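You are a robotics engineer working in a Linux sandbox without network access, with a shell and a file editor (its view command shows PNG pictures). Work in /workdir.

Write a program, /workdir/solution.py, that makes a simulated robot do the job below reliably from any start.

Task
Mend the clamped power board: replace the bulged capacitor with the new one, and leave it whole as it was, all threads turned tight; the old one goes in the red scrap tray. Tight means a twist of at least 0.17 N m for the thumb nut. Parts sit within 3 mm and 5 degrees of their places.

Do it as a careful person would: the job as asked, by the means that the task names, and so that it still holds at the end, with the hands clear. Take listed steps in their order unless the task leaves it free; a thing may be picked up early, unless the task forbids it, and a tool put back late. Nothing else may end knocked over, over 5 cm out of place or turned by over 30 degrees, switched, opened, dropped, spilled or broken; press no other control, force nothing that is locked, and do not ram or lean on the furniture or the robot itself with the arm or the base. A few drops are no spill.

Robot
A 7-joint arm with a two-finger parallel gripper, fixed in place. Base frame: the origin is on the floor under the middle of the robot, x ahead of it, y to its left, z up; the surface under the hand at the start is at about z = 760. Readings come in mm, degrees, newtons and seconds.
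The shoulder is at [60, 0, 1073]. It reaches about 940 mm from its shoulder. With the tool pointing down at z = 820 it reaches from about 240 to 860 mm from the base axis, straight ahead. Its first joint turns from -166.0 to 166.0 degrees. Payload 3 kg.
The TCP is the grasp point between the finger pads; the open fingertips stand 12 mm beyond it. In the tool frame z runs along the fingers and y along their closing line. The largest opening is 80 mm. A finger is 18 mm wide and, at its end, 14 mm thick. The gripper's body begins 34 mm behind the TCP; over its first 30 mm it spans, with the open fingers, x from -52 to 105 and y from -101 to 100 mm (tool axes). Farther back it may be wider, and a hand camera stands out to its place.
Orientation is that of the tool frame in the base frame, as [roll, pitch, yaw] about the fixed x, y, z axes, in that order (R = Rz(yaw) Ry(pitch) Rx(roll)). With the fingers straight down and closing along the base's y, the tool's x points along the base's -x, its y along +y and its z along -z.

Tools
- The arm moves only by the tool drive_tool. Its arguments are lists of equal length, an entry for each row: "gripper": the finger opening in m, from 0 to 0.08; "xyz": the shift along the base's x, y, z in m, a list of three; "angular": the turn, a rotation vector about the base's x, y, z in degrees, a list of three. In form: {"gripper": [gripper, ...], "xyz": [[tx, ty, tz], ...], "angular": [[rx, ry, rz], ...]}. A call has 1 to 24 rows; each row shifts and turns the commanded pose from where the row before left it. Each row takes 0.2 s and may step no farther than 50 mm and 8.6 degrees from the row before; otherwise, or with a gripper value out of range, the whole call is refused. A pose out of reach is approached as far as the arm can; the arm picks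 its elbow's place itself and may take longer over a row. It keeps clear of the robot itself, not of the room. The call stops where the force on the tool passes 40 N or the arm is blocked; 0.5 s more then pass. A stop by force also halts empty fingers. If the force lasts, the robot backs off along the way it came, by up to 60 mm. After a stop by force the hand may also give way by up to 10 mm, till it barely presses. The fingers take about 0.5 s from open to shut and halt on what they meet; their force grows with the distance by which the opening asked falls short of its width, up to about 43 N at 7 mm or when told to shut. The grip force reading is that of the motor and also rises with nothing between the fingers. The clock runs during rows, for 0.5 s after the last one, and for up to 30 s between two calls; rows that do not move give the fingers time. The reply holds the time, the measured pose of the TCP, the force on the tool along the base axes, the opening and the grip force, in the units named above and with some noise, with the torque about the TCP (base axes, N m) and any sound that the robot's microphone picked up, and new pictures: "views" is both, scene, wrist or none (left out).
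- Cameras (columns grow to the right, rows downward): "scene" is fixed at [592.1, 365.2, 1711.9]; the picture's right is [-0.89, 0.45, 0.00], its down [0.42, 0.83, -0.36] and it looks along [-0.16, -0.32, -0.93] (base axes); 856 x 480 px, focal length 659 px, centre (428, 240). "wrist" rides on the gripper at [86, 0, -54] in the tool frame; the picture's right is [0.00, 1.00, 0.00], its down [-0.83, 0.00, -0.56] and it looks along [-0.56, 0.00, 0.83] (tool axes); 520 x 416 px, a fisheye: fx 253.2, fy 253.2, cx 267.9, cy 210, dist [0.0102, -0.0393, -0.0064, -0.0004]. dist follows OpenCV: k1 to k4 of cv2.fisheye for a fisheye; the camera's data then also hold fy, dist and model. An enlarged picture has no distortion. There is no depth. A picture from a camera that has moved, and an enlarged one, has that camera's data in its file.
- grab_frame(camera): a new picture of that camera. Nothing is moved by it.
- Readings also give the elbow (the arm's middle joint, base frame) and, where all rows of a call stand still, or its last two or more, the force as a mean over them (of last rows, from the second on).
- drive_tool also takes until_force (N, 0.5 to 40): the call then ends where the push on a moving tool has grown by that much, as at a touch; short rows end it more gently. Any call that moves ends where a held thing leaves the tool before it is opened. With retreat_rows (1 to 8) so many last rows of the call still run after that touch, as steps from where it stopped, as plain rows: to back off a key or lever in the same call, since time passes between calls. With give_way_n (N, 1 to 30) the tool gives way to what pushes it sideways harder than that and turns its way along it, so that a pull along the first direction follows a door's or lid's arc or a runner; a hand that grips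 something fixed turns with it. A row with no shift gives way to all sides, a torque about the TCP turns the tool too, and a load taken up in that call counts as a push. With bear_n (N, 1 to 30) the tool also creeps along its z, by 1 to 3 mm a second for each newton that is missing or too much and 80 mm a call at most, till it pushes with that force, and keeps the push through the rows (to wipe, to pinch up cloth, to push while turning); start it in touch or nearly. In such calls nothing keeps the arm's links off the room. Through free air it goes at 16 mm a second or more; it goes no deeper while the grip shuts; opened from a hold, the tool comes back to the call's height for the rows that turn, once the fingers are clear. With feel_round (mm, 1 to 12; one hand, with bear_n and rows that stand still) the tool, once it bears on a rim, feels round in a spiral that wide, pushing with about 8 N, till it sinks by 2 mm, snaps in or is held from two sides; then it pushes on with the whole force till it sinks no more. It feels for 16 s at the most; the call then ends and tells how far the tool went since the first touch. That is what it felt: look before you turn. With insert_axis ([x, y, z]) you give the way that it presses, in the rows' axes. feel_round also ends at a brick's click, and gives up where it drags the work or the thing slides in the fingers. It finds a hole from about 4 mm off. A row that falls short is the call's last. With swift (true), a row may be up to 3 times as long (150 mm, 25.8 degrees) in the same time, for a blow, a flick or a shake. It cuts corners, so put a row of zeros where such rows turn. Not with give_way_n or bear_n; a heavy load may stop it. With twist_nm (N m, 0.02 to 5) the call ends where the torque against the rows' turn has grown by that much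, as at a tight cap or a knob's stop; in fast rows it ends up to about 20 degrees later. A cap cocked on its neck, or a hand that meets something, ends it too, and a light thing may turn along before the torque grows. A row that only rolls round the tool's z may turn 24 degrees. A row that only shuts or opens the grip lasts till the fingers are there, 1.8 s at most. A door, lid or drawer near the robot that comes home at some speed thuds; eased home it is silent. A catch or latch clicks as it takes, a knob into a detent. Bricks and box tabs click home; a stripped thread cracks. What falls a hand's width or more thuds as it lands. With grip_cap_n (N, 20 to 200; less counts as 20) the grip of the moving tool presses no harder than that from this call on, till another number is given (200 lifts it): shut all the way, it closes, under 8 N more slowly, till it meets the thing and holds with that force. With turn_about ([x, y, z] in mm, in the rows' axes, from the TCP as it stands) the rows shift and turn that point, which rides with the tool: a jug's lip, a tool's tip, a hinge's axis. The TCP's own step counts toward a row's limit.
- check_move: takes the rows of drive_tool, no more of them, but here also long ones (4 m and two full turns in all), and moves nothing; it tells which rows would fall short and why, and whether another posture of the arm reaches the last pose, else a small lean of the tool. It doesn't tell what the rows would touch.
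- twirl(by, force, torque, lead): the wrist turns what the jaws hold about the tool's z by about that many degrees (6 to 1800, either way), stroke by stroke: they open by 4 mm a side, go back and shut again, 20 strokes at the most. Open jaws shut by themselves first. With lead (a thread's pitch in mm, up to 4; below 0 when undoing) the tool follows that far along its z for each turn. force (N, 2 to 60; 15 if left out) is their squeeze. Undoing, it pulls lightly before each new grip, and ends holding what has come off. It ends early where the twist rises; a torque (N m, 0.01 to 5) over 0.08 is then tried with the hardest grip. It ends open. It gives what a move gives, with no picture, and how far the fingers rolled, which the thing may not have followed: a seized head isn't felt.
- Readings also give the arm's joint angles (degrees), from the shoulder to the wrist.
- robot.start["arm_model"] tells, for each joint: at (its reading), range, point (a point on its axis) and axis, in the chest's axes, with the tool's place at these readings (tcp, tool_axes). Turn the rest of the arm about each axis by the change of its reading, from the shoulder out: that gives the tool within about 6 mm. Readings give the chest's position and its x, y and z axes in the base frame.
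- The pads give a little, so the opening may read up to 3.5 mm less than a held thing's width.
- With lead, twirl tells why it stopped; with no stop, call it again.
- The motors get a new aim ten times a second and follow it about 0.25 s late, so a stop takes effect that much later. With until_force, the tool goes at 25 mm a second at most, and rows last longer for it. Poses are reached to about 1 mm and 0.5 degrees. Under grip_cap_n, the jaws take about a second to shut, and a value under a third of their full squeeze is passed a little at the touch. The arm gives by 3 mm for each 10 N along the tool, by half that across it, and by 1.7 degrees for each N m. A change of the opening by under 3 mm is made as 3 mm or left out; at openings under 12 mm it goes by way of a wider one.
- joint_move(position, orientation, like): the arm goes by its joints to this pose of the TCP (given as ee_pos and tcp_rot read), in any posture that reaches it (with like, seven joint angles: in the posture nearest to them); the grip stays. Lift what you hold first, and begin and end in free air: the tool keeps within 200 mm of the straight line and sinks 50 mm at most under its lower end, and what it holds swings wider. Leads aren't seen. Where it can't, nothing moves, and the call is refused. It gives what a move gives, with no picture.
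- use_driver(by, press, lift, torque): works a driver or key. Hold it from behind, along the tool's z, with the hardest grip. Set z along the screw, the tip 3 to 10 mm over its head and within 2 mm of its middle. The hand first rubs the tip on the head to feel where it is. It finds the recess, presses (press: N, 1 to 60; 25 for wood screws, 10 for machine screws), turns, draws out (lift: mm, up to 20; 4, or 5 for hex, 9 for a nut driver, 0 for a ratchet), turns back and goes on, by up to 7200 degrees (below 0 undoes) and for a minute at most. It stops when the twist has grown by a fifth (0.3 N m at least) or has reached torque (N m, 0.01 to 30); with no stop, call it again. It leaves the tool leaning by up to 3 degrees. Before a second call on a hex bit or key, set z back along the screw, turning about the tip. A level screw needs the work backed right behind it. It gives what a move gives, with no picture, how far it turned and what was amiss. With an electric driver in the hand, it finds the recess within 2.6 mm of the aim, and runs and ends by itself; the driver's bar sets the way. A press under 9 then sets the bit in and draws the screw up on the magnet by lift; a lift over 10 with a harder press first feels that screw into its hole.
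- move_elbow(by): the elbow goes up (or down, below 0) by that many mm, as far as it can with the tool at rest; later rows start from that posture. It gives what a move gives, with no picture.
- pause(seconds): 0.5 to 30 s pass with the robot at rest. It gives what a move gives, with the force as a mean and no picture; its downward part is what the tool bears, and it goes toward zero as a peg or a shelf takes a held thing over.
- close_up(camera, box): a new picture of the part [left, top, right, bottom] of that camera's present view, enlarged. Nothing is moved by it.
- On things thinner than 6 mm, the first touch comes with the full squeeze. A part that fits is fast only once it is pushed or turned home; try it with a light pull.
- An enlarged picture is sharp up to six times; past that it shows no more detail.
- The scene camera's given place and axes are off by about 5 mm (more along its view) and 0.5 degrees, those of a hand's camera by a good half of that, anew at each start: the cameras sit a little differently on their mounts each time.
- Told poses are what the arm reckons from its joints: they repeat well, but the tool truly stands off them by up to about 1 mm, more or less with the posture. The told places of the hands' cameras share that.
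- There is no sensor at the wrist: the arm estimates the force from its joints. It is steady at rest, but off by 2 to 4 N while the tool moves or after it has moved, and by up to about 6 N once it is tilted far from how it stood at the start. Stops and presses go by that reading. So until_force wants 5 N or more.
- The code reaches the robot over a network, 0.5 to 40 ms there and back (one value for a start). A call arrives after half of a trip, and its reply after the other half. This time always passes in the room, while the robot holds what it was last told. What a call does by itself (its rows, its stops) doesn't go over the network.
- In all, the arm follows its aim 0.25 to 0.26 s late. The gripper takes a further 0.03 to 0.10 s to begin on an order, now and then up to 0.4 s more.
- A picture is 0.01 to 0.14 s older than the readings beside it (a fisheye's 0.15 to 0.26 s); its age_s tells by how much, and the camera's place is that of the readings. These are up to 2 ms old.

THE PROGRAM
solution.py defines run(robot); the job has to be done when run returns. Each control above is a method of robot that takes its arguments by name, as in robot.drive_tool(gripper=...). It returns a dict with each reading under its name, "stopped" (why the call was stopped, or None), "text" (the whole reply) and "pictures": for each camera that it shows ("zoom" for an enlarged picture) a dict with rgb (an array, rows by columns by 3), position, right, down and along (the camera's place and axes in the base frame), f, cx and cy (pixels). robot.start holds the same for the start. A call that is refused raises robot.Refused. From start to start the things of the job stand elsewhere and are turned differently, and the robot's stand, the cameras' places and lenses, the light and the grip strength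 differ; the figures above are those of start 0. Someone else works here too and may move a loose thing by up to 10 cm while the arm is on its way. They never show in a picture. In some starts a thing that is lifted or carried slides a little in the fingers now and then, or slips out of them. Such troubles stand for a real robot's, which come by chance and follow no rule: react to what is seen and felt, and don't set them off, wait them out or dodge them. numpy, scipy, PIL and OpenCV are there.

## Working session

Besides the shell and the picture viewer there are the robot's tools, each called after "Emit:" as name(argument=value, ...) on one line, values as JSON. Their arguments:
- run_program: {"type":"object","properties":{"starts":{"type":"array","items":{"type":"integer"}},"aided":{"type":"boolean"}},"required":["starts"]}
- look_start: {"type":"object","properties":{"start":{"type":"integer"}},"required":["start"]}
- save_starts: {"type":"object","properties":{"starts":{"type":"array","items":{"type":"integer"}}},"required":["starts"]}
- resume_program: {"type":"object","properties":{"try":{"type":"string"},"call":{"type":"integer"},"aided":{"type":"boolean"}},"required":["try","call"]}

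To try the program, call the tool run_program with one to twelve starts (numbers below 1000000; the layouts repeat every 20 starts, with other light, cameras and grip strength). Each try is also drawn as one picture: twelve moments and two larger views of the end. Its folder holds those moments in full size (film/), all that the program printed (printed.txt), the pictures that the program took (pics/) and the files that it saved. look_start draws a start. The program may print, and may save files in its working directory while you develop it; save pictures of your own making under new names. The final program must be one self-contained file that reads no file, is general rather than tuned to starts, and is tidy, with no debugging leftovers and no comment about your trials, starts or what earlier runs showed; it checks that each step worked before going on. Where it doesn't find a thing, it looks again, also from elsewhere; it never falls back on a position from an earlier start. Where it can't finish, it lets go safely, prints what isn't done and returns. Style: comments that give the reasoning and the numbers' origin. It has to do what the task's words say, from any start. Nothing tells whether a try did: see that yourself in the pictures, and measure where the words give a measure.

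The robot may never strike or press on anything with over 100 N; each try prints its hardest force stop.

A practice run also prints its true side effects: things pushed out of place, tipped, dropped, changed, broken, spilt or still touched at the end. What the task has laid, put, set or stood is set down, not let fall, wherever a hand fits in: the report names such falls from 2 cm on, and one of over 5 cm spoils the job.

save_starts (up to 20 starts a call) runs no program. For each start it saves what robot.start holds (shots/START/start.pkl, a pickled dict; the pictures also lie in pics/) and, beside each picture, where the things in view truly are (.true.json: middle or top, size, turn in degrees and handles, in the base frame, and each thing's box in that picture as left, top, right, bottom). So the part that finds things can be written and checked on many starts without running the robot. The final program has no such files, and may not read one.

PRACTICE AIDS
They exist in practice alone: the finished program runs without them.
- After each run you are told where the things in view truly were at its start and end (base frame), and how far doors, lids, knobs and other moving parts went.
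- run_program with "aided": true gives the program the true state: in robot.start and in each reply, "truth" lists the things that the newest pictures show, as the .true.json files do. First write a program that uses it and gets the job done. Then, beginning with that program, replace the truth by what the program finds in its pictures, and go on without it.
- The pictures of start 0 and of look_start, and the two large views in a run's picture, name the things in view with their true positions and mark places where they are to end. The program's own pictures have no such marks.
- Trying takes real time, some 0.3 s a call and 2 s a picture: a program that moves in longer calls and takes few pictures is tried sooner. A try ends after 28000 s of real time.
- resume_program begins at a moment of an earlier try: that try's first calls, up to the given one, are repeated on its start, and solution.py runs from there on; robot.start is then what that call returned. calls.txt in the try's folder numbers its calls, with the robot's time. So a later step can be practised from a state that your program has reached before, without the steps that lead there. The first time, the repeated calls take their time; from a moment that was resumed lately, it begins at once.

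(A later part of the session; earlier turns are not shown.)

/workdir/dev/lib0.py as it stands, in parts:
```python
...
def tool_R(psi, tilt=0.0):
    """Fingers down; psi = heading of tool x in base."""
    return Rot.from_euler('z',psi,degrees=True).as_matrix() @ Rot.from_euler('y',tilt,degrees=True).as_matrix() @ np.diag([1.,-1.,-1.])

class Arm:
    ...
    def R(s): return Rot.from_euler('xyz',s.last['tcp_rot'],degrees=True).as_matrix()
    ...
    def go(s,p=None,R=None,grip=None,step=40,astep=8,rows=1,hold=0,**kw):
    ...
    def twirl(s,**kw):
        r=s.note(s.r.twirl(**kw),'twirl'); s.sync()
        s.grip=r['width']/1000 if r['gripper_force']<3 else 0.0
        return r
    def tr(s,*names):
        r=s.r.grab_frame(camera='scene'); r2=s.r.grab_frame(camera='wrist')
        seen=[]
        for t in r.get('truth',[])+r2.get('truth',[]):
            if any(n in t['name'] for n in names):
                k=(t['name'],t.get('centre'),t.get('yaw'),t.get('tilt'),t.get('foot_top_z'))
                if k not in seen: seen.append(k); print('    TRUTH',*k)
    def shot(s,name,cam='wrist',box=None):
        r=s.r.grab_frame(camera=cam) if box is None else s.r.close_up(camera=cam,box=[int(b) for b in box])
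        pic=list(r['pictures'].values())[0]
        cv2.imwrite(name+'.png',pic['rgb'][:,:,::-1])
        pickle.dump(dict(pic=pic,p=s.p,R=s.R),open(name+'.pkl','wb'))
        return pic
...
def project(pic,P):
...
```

Emit:
resume_program(try="010_start0", call=173, aided=true)

```text
start 0: the program ran to its end; ended at 842 s after 56 calls; force stops 0; side effects: none; picture: runs/011_start0/film.png
truly, at the start (base frame, mm): hold-down bar middle [552.0, 99.0, 830.0], turned -45.0 degrees; new capacitor middle [749.0, 28.0, 785.0], turned -72.0 degrees; thumb nut middle [485.0, 165.0, 841.0], turned -45.0 degrees; thumb nut middle [618.0, 33.0, 841.0], turned -45.0 degrees; bulged capacitor middle [552.0, 99.0, 806.0], turned -45.0 degrees; scrap top [407.0, 272.0, 764.0], turned -45.0 degrees; red scrap tray middle [407.0, 272.0, 775.0], turned -45.0 degrees; small parts cabinet middle [647.0, 350.0, 884.0], turned 135.0 degrees
truly, at the end (base frame, mm): hold-down bar middle [552.0, 100.0, 830.0], turned -45.0 degrees; new capacitor middle [552.0, 99.0, 806.0], turned -45.0 degrees; thumb nut middle [485.0, 165.0, 841.0], turned 108.0 degrees; thumb nut middle [618.0, 33.0, 841.0], turned -68.0 degrees; bulged capacitor middle [388.0, 259.0, 776.0], turned -126.0 degrees; scrap top [407.0, 272.0, 764.0], turned -45.0 degrees; red scrap tray middle [407.0, 272.0, 775.0], turned -45.0 degrees; small parts cabinet middle [647.0, 350.0, 884.0], turned 135.0 degrees; capacitor holder middle [750.0, 28.0, 768.0], turned -72.0 degrees
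T [0.13, -0.06, 0.25] w 44.6 0.1 q7 -46.4 | 
go t 672.4 [480.5, 27.1, 773.9] [179.8, 0.1, -135.0] F [-0.4, 0.5, 0.2] T [-0.14, -0.24, 0.29] w 44.6 0.1 q7 -47.3 | 
go t 673.8 [480.7, 27.6, 774.0] [179.8, 0.2, -135.0] F [-0.4, 0.2, 1.0] T [-0.01, -0.14, 0.19] w 23.0 43.3 q7 -47.2 | 
    TRUTH thumb nut [481.0, 28.0, 767.0] 130.0 0 [760.0, 774.0]
    TRUTH thumb nut [618.0, 33.0, 841.0] -68.0 0 [834.0, 848.0]
go t 675.2 [480.1, 28.2, 782.8] [179.8, 0.1, -135.0] F [0.1, -1.1, 1.1] T [0.08, 0.07, 0.13] w 23.0 42.9 q7 -46.7 | 
go t 676.3 [480.0, 27.8, 878.6] [179.8, 0.1, -135.0] F [0.6, 2.5, 0.7] T [-0.21, 0.11, 0.03] w 23.0 42.7 q7 -41.7 | 
go t 677.7 [484.2, 165.7, 877.6] [179.8, 0.1, -134.9] F [0.6, -0.7, 0.0] T [0.18, 0.08, 0.22] w 23.0 43.1 q7 -23.9 | 
go t 678.6 [484.7, 165.4, 861.3] [179.8, 0.2, -135.0] F [0.2, 1.0, 1.0] T [-0.08, 0.02, 0.24] w 23.0 43.3 q7 -23.9 | 
    TRUTH thumb nut [485.0, 166.0, 855.0] 130.0 0 [848.0, 862.0]
    TRUTH thumb nut [618.0, 33.0, 841.0] -68.0 0 [834.0, 848.0]
go t 681.0 [484.9, 165.0, 854.1] [179.9, 0.1, -135.0] F [0.5, 0.7, 1.1] T [0.02, 0.14, 0.27] w 23.0 43.0 q7 -23.8 | stopped in row 9: the force on the tool changed by as much as was aske
    TRUTH thumb nut [485.0, 165.0, 847.0] 130.0 0 [840.0, 854.0]
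    TRUTH thumb nut [618.0, 33.0, 841.0] -68.0 0 [834.0, 848.0]
twirl t 741.3 [484.4, 164.9, 851.8] [180.0, 0.7, -135.9] F [0.2, 0.8, 1.2] T [0.12, -0.17, 0.23] w 36.4 0.0 q7 -20.8 | 
    >> ['fingers rolled: 900.0', 'strokes: 7']
    TRUTH thumb nut [485.0, 165.0, 845.0] -51.0 0 [838.0, 852.0]
    TRUTH thumb nut [618.0, 33.0, 841.0] -68.0 0 [834.0, 848.0]
twirl t 802.9 [485.0, 165.4, 850.2] [179.6, 1.2, -136.7] F [-0.6, -0.6, 1.1] T [0.1, -0.19, 0.26] w 37.1 0.0 q7 -20.4 | 
    >> ['fingers rolled: 900.0', 'strokes: 7']
    TRUTH thumb nut [485.0, 165.0, 842.0] 125.0 0 [835.0, 849.0]
    TRUTH thumb nut [618.0, 33.0, 841.0] -68.0 0 [834.0, 848.0]
twirl t 840.5 [484.6, 164.8, 849.6] [179.6, 1.3, -140.1] F [1.3, 0.0, 2.3] T [0.06, -0.12, 0.21] w 36.7 0.1 q7 -16.8 | the twist at the wrist rose to the torque asked for
    >> ['fingers rolled: 419.0', 'strokes: 5']
    TRUTH thumb nut [485.0, 165.0, 841.0] 108.0 0 [834.0, 848.0]
    TRUTH thumb nut [618.0, 33.0, 841.0] -68.0 0 [834.0, 848.0]
go t 841.5 [484.6, 164.8, 849.7] [179.6, 1.3, -140.1] F [1.4, 0.0, 2.2] T [0.05, -0.12, 0.22] w 44.6 0.0 q7 -16.8 | 
go t 842.3 [484.0, 164.7, 879.8] [179.6, 1.4, -140.1] F [0.0, -0.1, 0.6] T [0.07, -0.01, 0.35] w 44.6 0.0 q7 -18.7 |
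```

```bash
cd /workdir; cat runs/011*/printed.txt | cut -c1-200
```

```text
go t 493.8 [551.6, 99.0, 838.6] [-179.9, -0.1, 135.0] F [1.6, 0.2, 1.7] T [0.1, 0.05, 0.3] w 35.3 0.0 q7 64.6 | 
go t 494.7 [551.0, 99.0, 883.4] [-179.9, -0.1, 135.0] F [1.2, 1.5, -0.5] T [0.11, -0.07, 0.15] w 35.3 0.0 q7 61.2 | 
    TRUTH hold-down bar [552.0, 100.0, 830.0] -45.0 0 [826.0, 834.0]
go t 497.8 [528.8, -18.2, 880.3] [-180.0, 0.1, -134.7] F [1.0, 0.9, 0.8] T [0.08, 0.08, 0.08] w 45.4 0.0 q7 -43.7 | 
go t 498.9 [528.6, -18.0, 790.4] [-179.9, 0.1, -135.0] F [0.3, 0.1, 0.4] T [0.05, -0.11, 0.19] w 45.4 0.0 q7 -33.7 | 
go t 500.2 [528.9, -18.1, 773.9] [180.0, 0.1, -135.0] F [0.9, 1.7, -0.1] T [-0.1, -0.06, 0.2] w 45.4 0.1 q7 -30.9 | 
go t 501.6 [528.9, -18.1, 773.9] [180.0, 0.1, -135.0] F [0.8, 1.7, -0.2] T [-0.09, -0.06, 0.2] w 23.0 43.2 q7 -30.9 | 
    TRUTH thumb nut [481.0, 28.0, 767.0] 130.0 0 [760.0, 774.0]
    TRUTH thumb nut [529.0, -19.0, 767.0] -48.0 0 [760.0, 774.0]
go t 503.0 [528.6, -18.3, 783.8] [-179.9, 0.1, -135.0] F [0.9, -0.3, 0.6] T [0.06, 0.06, 0.18] w 23.0 43.2 q7 -31.7 | 
go t 504.2 [528.3, -18.2, 878.7] [180.0, 0.1, -135.0] F [0.7, 0.5, -0.3] T [-0.02, -0.1, 0.1] w 23.0 43.1 q7 -42.7 | 
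go t 505.3 [618.9, 32.5, 878.1] [-179.9, 0.0, -135.0] F [0.7, 1.8, 1.3] T [-0.18, -0.28, 0.2] w 23.0 42.7 q7 -32.0 | 
go t 506.3 [618.8, 31.9, 860.9] [-179.9, 0.1, -135.0] F [-0.9, -0.5, -0.1] T [0.13, -0.25, 0.18] w 23.0 43.0 q7 -31.1 | 
    TRUTH thumb nut [481.0, 28.0, 767.0] 130.0 0 [760.0, 774.0]
    TRUTH thumb nut [618.0, 32.0, 854.0] -48.0 0 [847.0, 861.0]
go t 508.7 [618.1, 32.8, 853.7] [180.0, 0.1, -135.0] F [0.3, 0.2, 1.5] T [0.2, -0.04, 0.07] w 23.0 43.0 q7 -30.6 | stopped in row 9: the force on the tool changed by as much as was aske
    TRUTH thumb nut [481.0, 28.0, 767.0] 130.0 0 [760.0, 774.0]
    TRUTH thumb nut [618.0, 33.0, 847.0] -48.0 0 [840.0, 854.0]
twirl t 561.1 [617.3, 32.1, 852.1] [-179.8, 0.0, 44.6] F [0.1, 0.8, 2.3] T [-0.05, -0.15, 0.1] w 36.4 0.0 q7 119.1 | 
    >> ['fingers rolled: 900.0', 'strokes: 6']
    TRUTH thumb nut [481.0, 28.0, 767.0] 130.0 0 [760.0, 774.0]
    TRUTH thumb nut [618.0, 33.0, 845.0] 132.0 0 [838.0, 852.0]
twirl t 622.4 [618.0, 32.4, 850.0] [179.8, -0.2, 43.8] F [1.0, 1.1, 0.3] T [0.21, -0.06, 0.21] w 37.1 0.0 q7 118.8 | 
    >> ['fingers rolled: 900.0', 'strokes: 6']
    TRUTH thumb nut [481.0, 28.0, 767.0] 130.0 0 [760.0, 774.0]
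    TRUTH thumb nut [618.0, 33.0, 842.0] -49.0 0 [835.0, 849.0]
twirl t 666.5 [618.3, 32.2, 848.9] [179.8, 0.4, 180.0] F [0.1, -0.5, 1.6] T [0.16, -0.12, 0.12] w 36.7 0.0 q7 -2.3 | the twist at the wrist rose to the torque asked for
    >> ['fingers rolled: 364.0', 'strokes: 5']
    TRUTH thumb nut [481.0, 28.0, 767.0] 130.0 0 [760.0, 774.0]
    TRUTH thumb nut [618.0, 33.0, 841.0] -68.0 0 [834.0, 848.0]
go t 667.3 [618.3, 32.2, 848.8] [179.8, 0.4, 180.0] F [0.1, -0.5, 1.6] T [0.16, -0.13, 0.12] w 44.6 0.1 q7 -2.3 | 
go t 668.0 [617.8, 32.0, 878.8] [179.8, 0.5, 180.0] F [0.1, -0.2, 1.0] T [0.22, -0.07, 0.05] w 44.6 0.1 q7 -1.3 | 
go t 669.8 [479.4, 27.8, 880.0] [179.9, 0.2, -134.7] F [-0.8, 0.7, 0.1] T [0.14, -0.18, 0.2] w 44.6 0.1 q7 -41.9 | 
go t 670.9 [480.7, 28.3, 789.8] [179.8, 0.1, -135.0] F [0.7, -0.2, 1.6] T [0.13, -0.06, 0.25] w 44.6 0.1 q7 -46.4 | 
go t 672.4 [480.5, 27.1, 773.9] [179.8, 0.1, -135.0] F [-0.4, 0.5, 0.2] T [-0.14, -0.24, 0.29] w 44.6 0.1 q7 -47.3 | 
go t 673.8 [480.7, 27.6, 774.0] [179.8, 0.2, -135.0] F [-0.4, 0.2, 1.0] T [-0.01, -0.14, 0.19] w 23.0 43.3 q7 -47.2 | 
    TRUTH thumb nut [481.0, 28.0, 767.0] 130.0 0 [760.0, 774.0]
    TRUTH thumb nut [618.0, 33.0, 841.0] -68.0 0 [834.0, 848.0]
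go t 675.2 [480.1, 28.2, 782.8] [179.8, 0.1, -135.0] F [0.1, -1.1, 1.1] T [0.08, 0.07, 0.13] w 23.0 42.9 q7 -46.7 | 
go t 676.3 [480.0, 27.8, 878.6] [179.8, 0.1, -135.0] F [0.6, 2.5, 0.7] T [-0.21, 0.11, 0.03] w 23.0 42.7 q7 -41.7 | 
go t 677.7 [484.2, 165.7, 877.6] [179.8, 0.1, -134.9] F [0.6, -0.7, 0.0] T [0.18, 0.08, 0.22] w 23.0 43.1 q7 -23.9 | 
go t 678.6 [484.7, 165.4, 861.3] [179.8, 0.2, -135.0] F [0.2, 1.0, 1.0] T [-0.08, 0.02, 0.24] w 23.0 43.3 q7 -23.9 | 
    TRUTH thumb nut [485.0, 166.0, 855.0] 130.0 0 [848.0, 862.0]
    TRUTH thumb nut [618.0, 33.0, 841.0] -68.0 0 [834.0, 848.0]
go t 681.0 [484.9, 165.0, 854.1] [179.9, 0.1, -135.0] F [0.5, 0.7, 1.1] T [0.02, 0.14, 0.27] w 23.0 43.0 q7 -23.8 | stopped in row 9: the force on the tool changed by as much as was aske
    TRUTH thumb nut [485.0, 165.0, 847.0] 130.0 0 [840.0, 854.0]
    TRUTH thumb nut [618.0, 33.0, 841.0] -68.0 0 [834.0, 848.0]
twirl t 741.3 [484.4, 164.9, 851.8] [180.0, 0.7, -135.9] F [0.2, 0.8, 1.2] T [0.12, -0.17, 0.23] w 36.4 0.0 q7 -20.8 | 
    >> ['fingers rolled: 900.0', 'strokes: 7']
    TRUTH thumb nut [485.0, 165.0, 845.0] -51.0 0 [838.0, 852.0]
    TRUTH thumb nut [618.0, 33.0, 841.0] -68.0 0 [834.0, 848.0]
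twirl t 802.9 [485.0, 165.4, 850.2] [179.6, 1.2, -136.7] F [-0.6, -0.6, 1.1] T [0.1, -0.19, 0.26] w 37.1 0.0 q7 -20.4 | 
    >> ['fingers rolled: 900.0', 'strokes: 7']
    TRUTH thumb nut [485.0, 165.0, 842.0] 125.0 0 [835.0, 849.0]
    TRUTH thumb nut [618.0, 33.0, 841.0] -68.0 0 [834.0, 848.0]
twirl t 840.5 [484.6, 164.8, 849.6] [179.6, 1.3, -140.1] F [1.3, 0.0, 2.3] T [0.06, -0.12, 0.21] w 36.7 0.1 q7 -16.8 | the twist at the wrist rose to the torque asked for
    >> ['fingers rolled: 419.0', 'strokes: 5']
    TRUTH thumb nut [485.0, 165.0, 841.0] 108.0 0 [834.0, 848.0]
    TRUTH thumb nut [618.0, 33.0, 841.0] -68.0 0 [834.0, 848.0]
go t 841.5 [484.6, 164.8, 849.7] [179.6, 1.3, -140.1] F [1.4, 0.0, 2.2] T [0.05, -0.12, 0.22] w 44.6 0.0 q7 -16.8 | 
go t 842.3 [484.0, 164.7, 879.8] [179.6, 1.4, -140.1] F [0.0, -0.1, 0.6] T [0.07, -0.01, 0.35] w 44.6 0.0 q7 -18.7 | 
```

```bash
cd /workdir; tail -8 runs/011_start0/calls.txt | tr '\n' ';'; cat > dev/e9.py <<'E'
def run(robot):
    np.set_printoptions(suppress=True)
    a=Arm(robot)
    a.go([484.7,165.2,847.5],tool_R(-135),grip=40,step=5)
    for tq in (0.1,0.17,0.22,0.3,0.3,0.4,0.5,0.65,0.8,1.0,1.3):
        print('torque',tq)
        r=a.twirl(by=90,force=25,torque=tq,lead=1.0); a.tr('nut')
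        a.go([484.7,165.2,847.5],tool_R(-135))
E
cat dev/lib0.py dev/e9.py > solution.py
```

```text
222 802.9 s twirl;223 803.0 s grab_frame;224 803.0 s grab_frame;225 840.5 s twirl;226 840.5 s grab_frame;227 840.5 s grab_frame;228 841.5 s drive_tool;229 842.3 s drive_tool;
```

Emit:
resume_program(try="011_start0", call=228, aided=true)

```text
start 0: the program ran to its end; ended at 987 s after 45 calls; force stops 0; side effects: none; picture: runs/012_start0/film.png
truly, at the start (base frame, mm): hold-down bar middle [552.0, 99.0, 830.0], turned -45.0 degrees; new capacitor middle [749.0, 28.0, 785.0], turned -72.0 degrees; thumb nut middle [485.0, 165.0, 841.0], turned -45.0 degrees; thumb nut middle [618.0, 33.0, 841.0], turned -45.0 degrees; bulged capacitor middle [552.0, 99.0, 806.0], turned -45.0 degrees; scrap top [407.0, 272.0, 764.0], turned -45.0 degrees; red scrap tray middle [407.0, 272.0, 775.0], turned -45.0 degrees; small parts cabinet middle [647.0, 350.0, 884.0], turned 135.0 degrees
truly, at the end (base frame, mm): hold-down bar middle [552.0, 100.0, 830.0], turned -45.0 degrees; new capacitor middle [552.0, 99.0, 806.0], turned -45.0 degrees; thumb nut middle [485.0, 165.0, 841.0], turned 101.0 degrees; thumb nut middle [618.0, 33.0, 841.0], turned -68.0 degrees; bulged capacitor middle [388.0, 259.0, 776.0], turned -126.0 degrees; scrap top [407.0, 272.0, 764.0], turned -45.0 degrees; red scrap tray middle [407.0, 272.0, 775.0], turned -45.0 degrees; small parts cabinet middle [647.0, 350.0, 884.0], turned 135.0 degrees; capacitor holder middle [750.0, 28.0, 768.0], turned -72.0 degrees
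.9, 848.4] [-180.0, 0.3, 136.4] F [2.2, -0.4, 2.0] T [0.14, 0.1, 0.15] w 36.0 0.0 q7 66.0 | 
    >> ['fingers rolled: 90.0', 'strokes: 3']
    TRUTH thumb nut [485.0, 165.0, 841.0] 102.0 0 [834.0, 848.0]
    TRUTH thumb nut [618.0, 33.0, 841.0] -68.0 0 [834.0, 848.0]
go t 923.0 [483.6, 164.5, 846.6] [179.9, 0.0, -134.8] F [0.6, 0.3, 2.2] T [0.11, 0.0, 0.07] w 36.0 0.0 q7 -20.4 | 
torque 0.5
twirl t 938.1 [484.2, 165.7, 846.7] [-179.9, 0.3, 136.3] F [0.6, -0.7, 1.6] T [0.24, -0.02, 0.38] w 36.0 0.0 q7 66.1 | 
    >> ['fingers rolled: 90.0', 'strokes: 3']
    TRUTH thumb nut [485.0, 165.0, 841.0] 102.0 0 [834.0, 848.0]
    TRUTH thumb nut [618.0, 33.0, 841.0] -68.0 0 [834.0, 848.0]
go t 941.2 [484.2, 165.4, 847.8] [-179.7, -0.2, -135.1] F [-0.5, 0.1, 1.3] T [0.11, -0.3, 0.07] w 36.0 0.1 q7 -19.2 | 
torque 0.65
twirl t 949.9 [484.6, 165.3, 847.5] [-179.9, -0.1, 135.0] F [0.2, 0.5, 1.1] T [0.1, -0.16, 0.03] w 36.0 0.0 q7 66.7 | 
    >> ['fingers rolled: 90.0', 'strokes: 2']
    TRUTH thumb nut [485.0, 165.0, 841.0] 101.0 0 [834.0, 848.0]
    TRUTH thumb nut [618.0, 33.0, 841.0] -68.0 0 [834.0, 848.0]
go t 952.9 [484.3, 165.7, 847.8] [-179.9, 0.3, -134.8] F [0.0, 1.6, 1.4] T [0.18, -0.27, 0.24] w 36.0 0.1 q7 -20.1 | 
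torque 0.8
twirl t 961.5 [485.0, 164.9, 846.9] [179.9, 0.2, 134.8] F [1.5, -0.4, 2.6] T [0.22, 0.05, 0.08] w 36.0 0.0 q7 67.1 | 
    >> ['fingers rolled: 90.0', 'strokes: 2']
    TRUTH thumb nut [485.0, 165.0, 841.0] 101.0 0 [834.0, 848.0]
    TRUTH thumb nut [618.0, 33.0, 841.0] -68.0 0 [834.0, 848.0]
go t 964.5 [484.9, 165.3, 848.0] [180.0, -0.3, -134.6] F [1.6, 0.6, 1.2] T [0.0, 0.07, 0.04] w 36.0 0.1 q7 -20.0 | 
torque 1.0
twirl t 972.5 [484.8, 165.0, 848.4] [-179.9, -0.1, 135.0] F [1.4, -1.3, 1.2] T [0.23, 0.12, 0.09] w 36.0 0.0 q7 66.6 | 
    >> ['fingers rolled: 90.0', 'strokes: 2']
    TRUTH thumb nut [485.0, 165.0, 841.0] 101.0 0 [834.0, 848.0]
    TRUTH thumb nut [618.0, 33.0, 841.0] -68.0 0 [834.0, 848.0]
go t 975.6 [485.3, 164.5, 846.4] [-179.9, -0.2, -134.6] F [0.1, -0.8, 0.2] T [0.15, 0.11, 0.21] w 36.0 0.0 q7 -19.9 | 
torque 1.3
twirl t 983.8 [484.7, 165.0, 846.9] [-179.9, 0.0, 134.9] F [2.2, -0.6, 1.2] T [0.43, -0.01, 0.11] w 36.0 0.2 q7 66.9 | 
    >> ['fingers rolled: 90.0', 'strokes: 2']
    TRUTH thumb nut [485.0, 165.0, 841.0] 101.0 0 [834.0, 848.0]
    TRUTH thumb nut [618.0, 33.0, 841.0] -68.0 0 [834.0, 848.0]
go t 986.8 [484.7, 165.3, 848.1] [179.8, 0.1, -134.7] F [0.8, 0.9, 1.0] T [0.15, -0.22, 0.27] w 36.0 0.1 q7 -20.8 |
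```

```bash
cd /workdir; grep -v -e "^go" -e "618.0" runs/012*/printed.txt | cut -c1-200
```

```text
torque 0.1
twirl t 854.3 [484.5, 164.8, 847.5] [180.0, 0.1, -138.6] F [-0.3, -1.5, 1.3] T [0.44, 0.03, 0.18] w 34.9 0.0 q7 -16.6 | the twist at the wrist rose to the torque asked for
    >> ['fingers rolled: 2.0', 'strokes: 2']
    TRUTH thumb nut [485.0, 165.0, 841.0] 108.0 0 [834.0, 848.0]
torque 0.17
twirl t 866.2 [484.7, 165.0, 847.6] [180.0, 0.0, -136.7] F [0.7, 0.0, 0.5] T [0.14, 0.01, -0.03] w 34.9 0.0 q7 -18.4 | the twist at the wrist rose to the torque asked for
    >> ['fingers rolled: 2.0', 'strokes: 2']
    TRUTH thumb nut [485.0, 165.0, 841.0] 110.0 0 [834.0, 848.0]
torque 0.22
twirl t 878.3 [485.1, 165.3, 847.7] [180.0, 0.1, -138.2] F [1.5, -0.2, 1.4] T [0.25, 0.09, 0.07] w 34.9 0.1 q7 -16.9 | the twist at the wrist rose to the torque asked for
    >> ['fingers rolled: 2.0', 'strokes: 2']
    TRUTH thumb nut [485.0, 165.0, 841.0] 109.0 0 [834.0, 848.0]
torque 0.3
twirl t 890.6 [485.2, 165.6, 847.7] [180.0, 0.1, -140.3] F [1.6, 0.1, 0.3] T [0.15, -0.04, 0.19] w 34.9 0.1 q7 -14.8 | the twist at the wrist rose to the torque asked for
    >> ['fingers rolled: 2.0', 'strokes: 2']
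    TRUTH thumb nut [485.0, 165.0, 841.0] 106.0 0 [834.0, 848.0]
torque 0.3
twirl t 902.5 [484.9, 165.1, 847.7] [-180.0, 0.1, -142.8] F [0.0, 0.4, 0.8] T [0.12, -0.27, 0.26] w 36.0 0.0 q7 -12.5 | the twist at the wrist rose to the torque asked for
    >> ['fingers rolled: 2.0', 'strokes: 2']
    TRUTH thumb nut [485.0, 165.0, 841.0] 105.0 0 [834.0, 848.0]
torque 0.4
twirl t 919.9 [485.3, 164.9, 848.4] [-180.0, 0.3, 136.4] F [2.2, -0.4, 2.0] T [0.14, 0.1, 0.15] w 36.0 0.0 q7 66.0 | 
    >> ['fingers rolled: 90.0', 'strokes: 3']
    TRUTH thumb nut [485.0, 165.0, 841.0] 102.0 0 [834.0, 848.0]
torque 0.5
twirl t 938.1 [484.2, 165.7, 846.7] [-179.9, 0.3, 136.3] F [0.6, -0.7, 1.6] T [0.24, -0.02, 0.38] w 36.0 0.0 q7 66.1 | 
    >> ['fingers rolled: 90.0', 'strokes: 3']
    TRUTH thumb nut [485.0, 165.0, 841.0] 102.0 0 [834.0, 848.0]
torque 0.65
twirl t 949.9 [484.6, 165.3, 847.5] [-179.9, -0.1, 135.0] F [0.2, 0.5, 1.1] T [0.1, -0.16, 0.03] w 36.0 0.0 q7 66.7 | 
    >> ['fingers rolled: 90.0', 'strokes: 2']
    TRUTH thumb nut [485.0, 165.0, 841.0] 101.0 0 [834.0, 848.0]
torque 0.8
twirl t 961.5 [485.0, 164.9, 846.9] [179.9, 0.2, 134.8] F [1.5, -0.4, 2.6] T [0.22, 0.05, 0.08] w 36.0 0.0 q7 67.1 | 
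    >> ['fingers rolled: 90.0', 'strokes: 2']
    TRUTH thumb nut [485.0, 165.0, 841.0] 101.0 0 [834.0, 848.0]
torque 1.0
twirl t 972.5 [484.8, 165.0, 848.4] [-179.9, -0.1, 135.0] F [1.4, -1.3, 1.2] T [0.23, 0.12, 0.09] w 36.0 0.0 q7 66.6 | 
    >> ['fingers rolled: 90.0', 'strokes: 2']
    TRUTH thumb nut [485.0, 165.0, 841.0] 101.0 0 [834.0, 848.0]
torque 1.3
twirl t 983.8 [484.7, 165.0, 846.9] [-179.9, 0.0, 134.9] F [2.2, -0.6, 1.2] T [0.43, -0.01, 0.11] w 36.0 0.2 q7 66.9 | 
    >> ['fingers rolled: 90.0', 'strokes: 2']
    TRUTH thumb nut [485.0, 165.0, 841.0] 101.0 0 [834.0, 848.0]
```

```bash
cd /workdir; cat > dev/e10.py <<'E'
import json
def run(robot):
    np.set_printoptions(suppress=True)
    a=Arm(robot)
    T=robot.start['truth']
    g=lambda n:[t for t in T if t['name']==n]
    bar=g('hold-down bar')[0]; c=np.array(bar['centre']); th=bar['yaw']
    B=Rot.from_euler('z',th,degrees=True).as_matrix()
    W=lambda x,y,z: np.array([c[0],c[1],0])+B@[x,y,z]
    json.dump(T,open('truth.json','w'))
    new=np.array(g('new capacitor')[0]['centre']); ny=g('new capacitor')[0]['yaw']
    ref=robot.start['pictures']['wrist']
    def Z(name,P,half):
        cam=dict(ref); R0=Rot.from_euler('xyz',robot.start['tcp_rot'],degrees=True).as_matrix(); M=a.R@R0.T
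        cam['position']=a.p+M@(ref['position']-robot.start['ee_pos'])
        for k in ('right','down','along'): cam[k]=M@ref[k]
        u=project(cam,P); a.shot(name,box=[u[0]-half,u[1]-half,u[0]+half,u[1]+half])
    a.go(W(0,-30,1060),tool_R(th-90))
    a.go(W(0,0,930),hold=1); a.shot('over')
    a.go(W(0,0,880),hold=1); Z('caps',W(0,0,808),125)
    for i,x in enumerate((94,-94)):
        for j,(h,z) in enumerate(((-90,880),(0,880),(90,900),(-180,880)) if i==0 else ((-180,870),(-90,920),(0,880))):
            if (i,j)==(0,2): continue
            if (i,j)==(0,3): a.go(W(x,0,z),tool_R(th-90))
            a.go(W(x,0,z),tool_R(th+h),hold=1); Z(f'nut{i}{j}',W(x,0,843),48)
    a.go(W(0,0,900),tool_R(th-90))
    a.go([new[0],new[1],900],hold=1); a.shot('over2'); a.tr('new cap','holder','tray')
    a.go([new[0],new[1],850],hold=1); Z('new0',new+[0,0,5],50)
    a.go([new[0],new[1],850],tool_R(th-20),hold=1); Z('new1',new+[0,0,5],50)
    a.go(grip=0,hold=2); a.tr('new cap','holder','tray')
E
cat dev/lib0.py dev/e10.py > solution.py
```

```text
(no output)
```

Emit:
run_program(starts=[21,22,23,24,25,27,29,30,33,34,37,38], aided=true)

```text
start 21: the program ran to its end; ended at 36 s after 30 calls; force stops 0; side effects: none; picture: runs/013_start21/film.png
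truly, at the start (base frame, mm): hold-down bar middle [220.0, 410.0, 830.0], turned 0.0 degrees; new capacitor middle [476.0, 485.0, 785.0], turned 16.0 degrees; thumb nut middle [126.0, 410.0, 841.0], turned 0.0 degrees; thumb nut middle [314.0, 410.0, 841.0], turned 0.0 degrees; bulged capacitor middle [220.0, 410.0, 806.0], turned 0.0 degrees; scrap top [-5.0, 430.0, 764.0], turned 0.0 degrees; capacitor holder middle [476.0, 485.0, 768.0], turned 16.0 degrees; small parts cabinet middle [110.0, 655.0, 884.0], turned 180.0 degrees
truly, at the end (base frame, mm): hold-down bar middle [220.0, 410.0, 830.0], turned 0.0 degrees; new capacitor middle [476.0, 485.0, 785.0], turned 16.0 degrees; thumb nut middle [126.0, 410.0, 841.0], turned 0.0 degrees; thumb nut middle [314.0, 410.0, 841.0], turned 0.0 degrees; bulged capacitor middle [220.0, 410.0, 806.0], turned 0.0 degrees; scrap top [-5.0, 430.0, 764.0], turned 0.0 degrees; capacitor holder middle [476.0, 485.0, 768.0], turned 16.0 degrees; small parts cabinet middle [110.0, 655.0, 884.0], turned 180.0 degrees
go t 3.0 [219.8, 379.6, 1060.6] [-179.8, 0.0, -89.9] F [-0.5, -1.1, -1.1] T [0.28, -0.06, -0.01] w 80.0 0.1 q7 -21.6 | 
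go t 4.5 [219.9, 409.7, 930.0] [-179.9, -0.1, -90.1] F [-0.3, -1.7, -0.1] T [0.29, -0.13, 0.03] w 80.0 0.0 q7 -20.9 | 
go t 5.7 [220.1, 409.6, 879.7] [-179.9, -0.1, -90.1] F [-1.8, 0.2, -1.1] T [-0.08, -0.26, -0.02] w 80.0 0.0 q7 -21.0 | 
go t 7.2 [314.8, 409.2, 880.1] [-179.9, -0.1, -90.2] F [-1.0, -0.8, 1.2] T [0.13, -0.15, 0.07] w 80.0 0.0 q7 -32.4 | 
go t 10.4 [313.9, 409.7, 880.4] [179.9, 0.2, 0.1] F [0.1, -1.3, -1.4] T [0.23, -0.03, 0.01] w 80.0 0.1 q7 -121.9 | 
go t 13.4 [314.4, 409.6, 880.5] [-179.8, 0.0, -90.0] F [-1.7, -1.1, -0.9] T [0.12, -0.19, 0.02] w 80.0 0.0 q7 -32.5 | 
go t 16.6 [313.7, 409.2, 880.0] [-179.9, 0.2, -179.8] F [-1.0, 0.0, -1.3] T [0.07, -0.12, -0.01] w 80.0 0.0 q7 55.4 | 
go t 18.4 [125.7, 410.1, 870.3] [-179.9, 0.1, -179.9] F [-0.5, -1.2, 1.4] T [0.23, -0.14, 0.0] w 80.0 0.1 q7 80.9 | 
go t 21.6 [126.1, 409.3, 920.6] [-179.8, 0.2, -89.8] F [-1.3, -0.2, -0.8] T [0.02, -0.19, -0.05] w 80.0 0.0 q7 -7.6 | 
go t 24.9 [126.3, 410.0, 880.9] [179.9, 0.0, 0.1] F [-0.8, -1.7, -0.3] T [0.25, -0.09, 0.11] w 80.0 0.1 q7 -99.0 | 
go t 27.9 [220.0, 409.3, 901.3] [-180.0, 0.1, -90.0] F [-0.3, 0.2, -0.5] T [-0.06, -0.15, 0.08] w 80.0 0.1 q7 -21.2 | 
go t 30.0 [476.6, 484.5, 901.2] [180.0, 0.0, -89.7] F [-0.8, -0.7, -0.9] T [0.1, -0.13, -0.08] w 80.0 0.1 q7 -47.6 | 
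    TRUTH new capacitor [476.0, 485.0, 785.0] 16.0 0 [765.0, 806.0]
    TRUTH capacitor holder [476.0, 485.0, 768.0] 16.0 0 [760.0, 776.0]
go t 31.3 [475.9, 484.5, 851.4] [-179.9, 0.1, -89.8] F [-1.3, 0.0, -0.2] T [-0.03, -0.17, 0.07] w 80.0 0.1 q7 -48.4 | 
go t 34.0 [475.8, 485.0, 851.4] [-179.9, -0.2, -19.8] F [-1.0, 0.7, 0.3] T [-0.05, -0.19, -0.08] w 80.0 0.0 q7 -111.1 | 
go t 35.6 [476.0, 484.7, 851.4] [-179.9, -0.2, -19.8] F [-1.1, 0.7, 0.2] T [-0.04, -0.2, -0.08] w 0.0 31.8 q7 -111.1 | 
    TRUTH new capacitor [476.0, 485.0, 785.0] 16.0 0 [765.0, 806.0]
    TRUTH capacitor holder [476.0, 485.0, 768.0] 16.0 0 [760.0, 776.0]

start 22: the program ran to its end; ended at 34 s after 30 calls; force stops 0; side effects: none; picture: runs/013_start22/film.png
truly, at the start (base frame, mm): hold-down bar middle [587.0, 205.0, 830.0], turned -45.0 degrees; new capacitor middle [781.0, 34.0, 785.0], turned -30.0 degrees; thumb nut middle [520.0, 272.0, 841.0], turned -45.0 degrees; thumb nut middle [653.0, 139.0, 841.0], turned -45.0 degrees; bulged capacitor middle [587.0, 205.0, 806.0], turned -45.0 degrees; scrap top [442.0, 378.0, 764.0], turned -45.0 degrees; red scrap tray middle [442.0, 378.0, 775.0], turned -45.0 degrees; small parts cabinet middle [682.0, 456.0, 884.0], turned 135.0 degrees
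truly, at the end (base frame, mm): hold-down bar middle [587.0, 205.0, 830.0], turned -45.0 degrees; new capacitor middle [781.0, 34.0, 785.0], turned -30.0 degrees; thumb nut middle [520.0, 272.0, 841.0], turned -45.0 degrees; thumb nut middle [653.0, 139.0, 841.0], turned -45.0 degrees; bulged capacitor middle [587.0, 205.0, 806.0], turned -45.0 degrees; scrap top [442.0, 378.0, 764.0], turned -45.0 degrees; capacitor holder middle [781.0, 34.0, 768.0], turned -30.0 degrees; small parts cabinet middle [682.0, 456.0, 884.0], turned 135.0 degrees
go t 2.0 [566.2, 183.5, 1060.0] [-179.9, 0.1, -135.0] F [0.1, -0.4, -1.4] T [0.02, -0.03, -0.02] w 80.1 0.1 q7 -25.0 | 
go t 3.5 [586.8, 205.3, 929.8] [-179.9, 0.0, -135.0] F [1.0, 0.3, 0.2] T [-0.02, 0.03, -0.02] w 80.1 0.1 q7 -24.8 | 
go t 4.7 [587.0, 205.1, 880.1] [-179.9, 0.0, -135.0] F [1.1, 0.7, -0.8] T [-0.16, 0.03, 0.03] w 80.1 0.1 q7 -25.3 | 
go t 6.0 [653.0, 137.9, 880.0] [-180.0, 0.0, -135.0] F [0.4, 0.2, -0.4] T [-0.01, 0.13, -0.03] w 80.1 0.0 q7 -34.4 | 
go t 9.2 [654.0, 138.2, 880.4] [179.9, -0.1, -44.9] F [1.6, 0.9, -0.9] T [-0.14, 0.22, -0.09] w 80.1 0.1 q7 -118.1 | 
go t 12.1 [654.6, 138.3, 880.5] [179.9, -0.2, -135.2] F [0.6, -0.1, -1.9] T [-0.06, 0.14, 0.11] w 80.1 0.0 q7 -34.9 | 
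go t 15.2 [653.7, 138.0, 880.2] [179.8, -0.1, 134.7] F [1.1, 0.5, -1.5] T [-0.06, 0.19, 0.01] w 80.1 0.1 q7 48.5 | 
go t 17.0 [521.0, 271.3, 870.3] [179.7, -0.1, 134.8] F [1.6, 0.5, -0.3] T [-0.03, 0.14, 0.06] w 80.1 0.0 q7 67.6 | 
go t 20.1 [520.6, 271.4, 920.8] [179.8, 0.1, -135.2] F [0.3, -0.3, -1.2] T [-0.03, 0.03, -0.16] w 80.1 0.1 q7 -16.3 | 
go t 23.3 [520.3, 271.3, 881.3] [179.8, -0.1, -45.1] F [1.1, 0.2, 0.1] T [0.05, 0.08, 0.09] w 80.1 0.1 q7 -104.1 | 
go t 26.2 [586.5, 205.7, 901.6] [179.9, 0.0, -135.0] F [1.5, 0.5, -1.3] T [-0.13, 0.22, 0.04] w 80.1 0.1 q7 -27.8 | 
go t 28.3 [780.8, 34.7, 901.4] [179.9, -0.1, -134.8] F [1.3, 0.2, 0.5] T [-0.02, 0.15, -0.01] w 80.1 0.0 q7 -49.0 | 
    TRUTH new capacitor [781.0, 34.0, 785.0] -30.0 0 [765.0, 806.0]
    TRUTH capacitor holder [781.0, 34.0, 768.0] -30.0 0 [760.0, 776.0]
go t 29.5 [780.5, 34.0, 851.3] [179.9, 0.0, -134.8] F [1.5, 0.2, -0.4] T [-0.02, 0.17, 0.05] w 80.1 0.1 q7 -49.4 | 
go t 32.1 [780.9, 34.8, 851.7] [179.9, -0.1, -65.0] F [1.4, -0.7, -0.7] T [0.07, 0.3, 0.0] w 80.1 0.1 q7 -113.0 | 
go t 33.6 [780.9, 34.8, 851.6] [179.9, -0.1, -65.1] F [1.5, -0.6, -0.9] T [0.07, 0.31, 0.0] w 0.0 33.2 q7 -113.0 | 
    TRUTH new capacitor [781.0, 34.0, 785.0] -30.0 0 [765.0, 806.0]
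    TRUTH capacitor holder [781.0, 34.0, 768.0] -30.0 0 [760.0, 776.0]

start 23: the program ran to its end; ended at 34 s after 30 calls; force stops 0; side effects: none; picture: runs/013_start23/film.png
truly, at the start (base frame, mm): hold-down bar middle [481.0, 311.0, 830.0], turned -45.0 degrees; new capacitor middle [668.0, 221.0, 785.0], turned -57.0 degrees; thumb nut middle [414.0, 378.0, 841.0], turned -45.0 degrees; thumb nut middle [547.0, 245.0, 841.0], turned -45.0 degrees; bulged capacitor middle [481.0, 311.0, 806.0], turned -45.0 degrees; scrap top [336.0, 484.0, 764.0], turned -45.0 degrees; small parts cabinet middle [576.0, 562.0, 884.0], turned 135.0 degrees; red scrap tray middle [336.0, 484.0, 775.0], turned -45.0 degrees; capacitor holder middle [668.0, 221.0, 768.0], turned -57.0 degrees
truly, at the end (base frame, mm): hold-down bar middle [481.0, 311.0, 830.0], turned -45.0 degrees; new capacitor middle [668.0, 221.0, 785.0], turned -57.0 degrees; thumb nut middle [414.0, 378.0, 841.0], turned -45.0 degrees; thumb nut middle [547.0, 245.0, 841.0], turned -45.0 degrees; bulged capacitor middle [481.0, 311.0, 806.0], turned -45.0 degrees; scrap top [336.0, 484.0, 764.0], turned -45.0 degrees; capacitor holder middle [668.0, 221.0, 768.0], turned -57.0 degrees; small parts cabinet middle [576.0, 562.0, 884.0], turned 135.0 degrees; red scrap tray middle [336.0, 484.0, 775.0], turned -45.0 degrees; steel screw dish middle [891.0, 594.0, 772.0], turned 135.0 degrees
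go t 1.8 [459.6, 289.9, 1060.2] [179.7, 0.0, -135.0] F [-0.9, -1.9, -1.2] T [0.12, -0.06, 0.05] w 80.1 0.0 q7 -8.8 | 
go t 3.4 [481.3, 310.6, 929.9] [179.7, 0.0, -135.2] F [0.3, -0.1, -0.7] T [0.04, 0.05, 0.04] w 80.1 0.0 q7 -9.2 | 
go t 4.5 [481.1, 310.8, 880.4] [-179.9, 0.1, -135.2] F [-0.8, -0.1, -0.4] T [-0.05, 0.01, -0.15] w 80.1 0.1 q7 -8.9 | 
go t 5.9 [547.4, 244.4, 879.5] [-180.0, 0.0, -135.0] F [-1.3, 0.9, -1.0] T [-0.15, 0.0, 0.03] w 80.1 0.1 q7 -20.1 | 
go t 9.1 [547.2, 244.1, 879.8] [180.0, -0.2, -44.9] F [-0.9, 0.1, -0.8] T [0.08, -0.12, 0.07] w 80.1 0.1 q7 -105.9 | 
go t 12.1 [547.5, 244.0, 879.8] [-179.9, 0.2, -135.2] F [-0.5, 0.5, -0.7] T [0.0, 0.01, 0.05] w 80.1 0.0 q7 -19.7 | 
go t 15.2 [547.5, 244.1, 880.4] [-180.0, 0.1, 134.9] F [-1.2, -0.6, -0.9] T [0.06, -0.25, -0.08] w 80.1 0.1 q7 65.1 | 
go t 17.0 [413.8, 376.8, 869.9] [-180.0, 0.1, 135.0] F [-0.8, -0.5, -2.1] T [-0.02, 0.04, 0.05] w 80.1 0.1 q7 87.7 | 
go t 20.2 [413.8, 377.5, 920.6] [179.9, 0.1, -135.0] F [-0.2, -0.6, -1.3] T [0.0, 0.05, -0.15] w 80.1 0.1 q7 1.5 | 
go t 23.4 [414.3, 377.6, 880.8] [179.8, -0.1, -45.2] F [-0.9, 0.0, -0.4] T [0.07, -0.14, 0.0] w 80.1 0.1 q7 -86.5 | 
go t 26.5 [480.0, 311.3, 900.9] [-179.9, 0.1, -135.0] F [-0.1, 0.0, -1.0] T [0.19, 0.01, 0.04] w 80.1 0.0 q7 -9.9 | 
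go t 28.4 [667.5, 220.7, 901.2] [-180.0, -0.1, -135.1] F [-1.0, -0.3, -1.2] T [0.1, -0.15, 0.04] w 80.1 0.0 q7 -30.2 | 
    TRUTH new capacitor [668.0, 221.0, 785.0] -57.0 0 [765.0, 806.0]
    TRUTH capacitor holder [668.0, 221.0, 768.0] -57.0 0 [760.0, 776.0]
    TRUTH red scrap tray [336.0, 484.0, 775.0] -45.0 0 [760.0, 790.0]
go t 29.7 [667.3, 221.1, 851.3] [-180.0, -0.1, -135.1] F [-0.7, -0.5, -0.6] T [0.19, -0.13, 0.03] w 80.1 0.1 q7 -30.9 | 
go t 32.3 [667.8, 220.8, 851.5] [-179.9, -0.1, -65.0] F [-0.9, 0.2, -1.8] T [0.0, -0.13, -0.08] w 80.1 0.0 q7 -94.4 | 
go t 33.9 [667.7, 220.7, 851.3] [-179.9, -0.1, -65.0] F [-1.0, 0.2, -0.2] T [0.02, -0.08, -0.01] w 0.0 30.9 q7 -94.3 | 
    TRUTH new capacitor [668.0, 221.0, 785.0] -57.0 0 [765.0, 806.0]
    TRUTH capacitor holder [668.0, 221.0, 768.0] -57.0 0 [760.0, 776.0]
    TRUTH red scrap tray [336.0, 484.0, 775.0] -45.0 0 [760.0, 790.0]

start 24: the program ran to its end; ended at 33 s after 30 calls; force stops 0; side effects: none; picture: runs/013_start24/film.png
truly, at the start (base frame, mm): hold-down bar middle [410.0, -170.0, 830.0], turned -90.0 degrees; new capacitor middle [428.0, -414.0, 785.0], turned -68.0 degrees; thumb nut middle [410.0, -76.0, 841.0], turned -90.0 degrees; thumb nut middle [410.0, -264.0, 841.0], turned -90.0 degrees; bulged capacitor middle [410.0, -170.0, 806.0], turned -90.0 degrees; scrap top [430.0, 55.0, 764.0], turned -90.0 degrees; capacitor holder middle [428.0, -414.0, 768.0], turned -68.0 degrees; small parts cabinet middle [655.0, -60.0, 884.0], turned 90.0 degrees
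truly, at the end (base frame, mm): hold-down bar middle [410.0, -170.0, 830.0], turned -90.0 degrees; new capacitor middle [428.0, -414.0, 785.0], turned -68.0 degrees; thumb nut middle [410.0, -76.0, 841.0], turned -90.0 degrees; thumb nut middle [410.0, -264.0, 841.0], turned -90.0 degrees; bulged capacitor middle [410.0, -170.0, 806.0], turned -90.0 degrees; scrap top [430.0, 55.0, 764.0], turned -90.0 degrees; capacitor holder middle [428.0, -414.0, 768.0], turned -68.0 degrees; small parts cabinet middle [655.0, -60.0, 884.0], turned 90.0 degrees
go t 1.4 [379.4, -170.3, 1060.4] [-179.8, 0.2, 180.0] F [0.2, -0.1, 1.0] T [0.07, -0.02, 0.07] w 80.1 0.0 q7 -9.6 | 
go t 2.9 [409.6, -170.5, 931.0] [179.9, 0.0, -180.0] F [0.8, -0.1, 0.5] T [0.0, 0.13, 0.12] w 80.1 0.2 q7 -12.2 | 
go t 4.1 [410.2, -170.2, 880.5] [179.9, 0.0, -179.9] F [-0.2, -1.3, 1.0] T [0.07, -0.03, 0.1] w 80.1 0.1 q7 -18.4 | 
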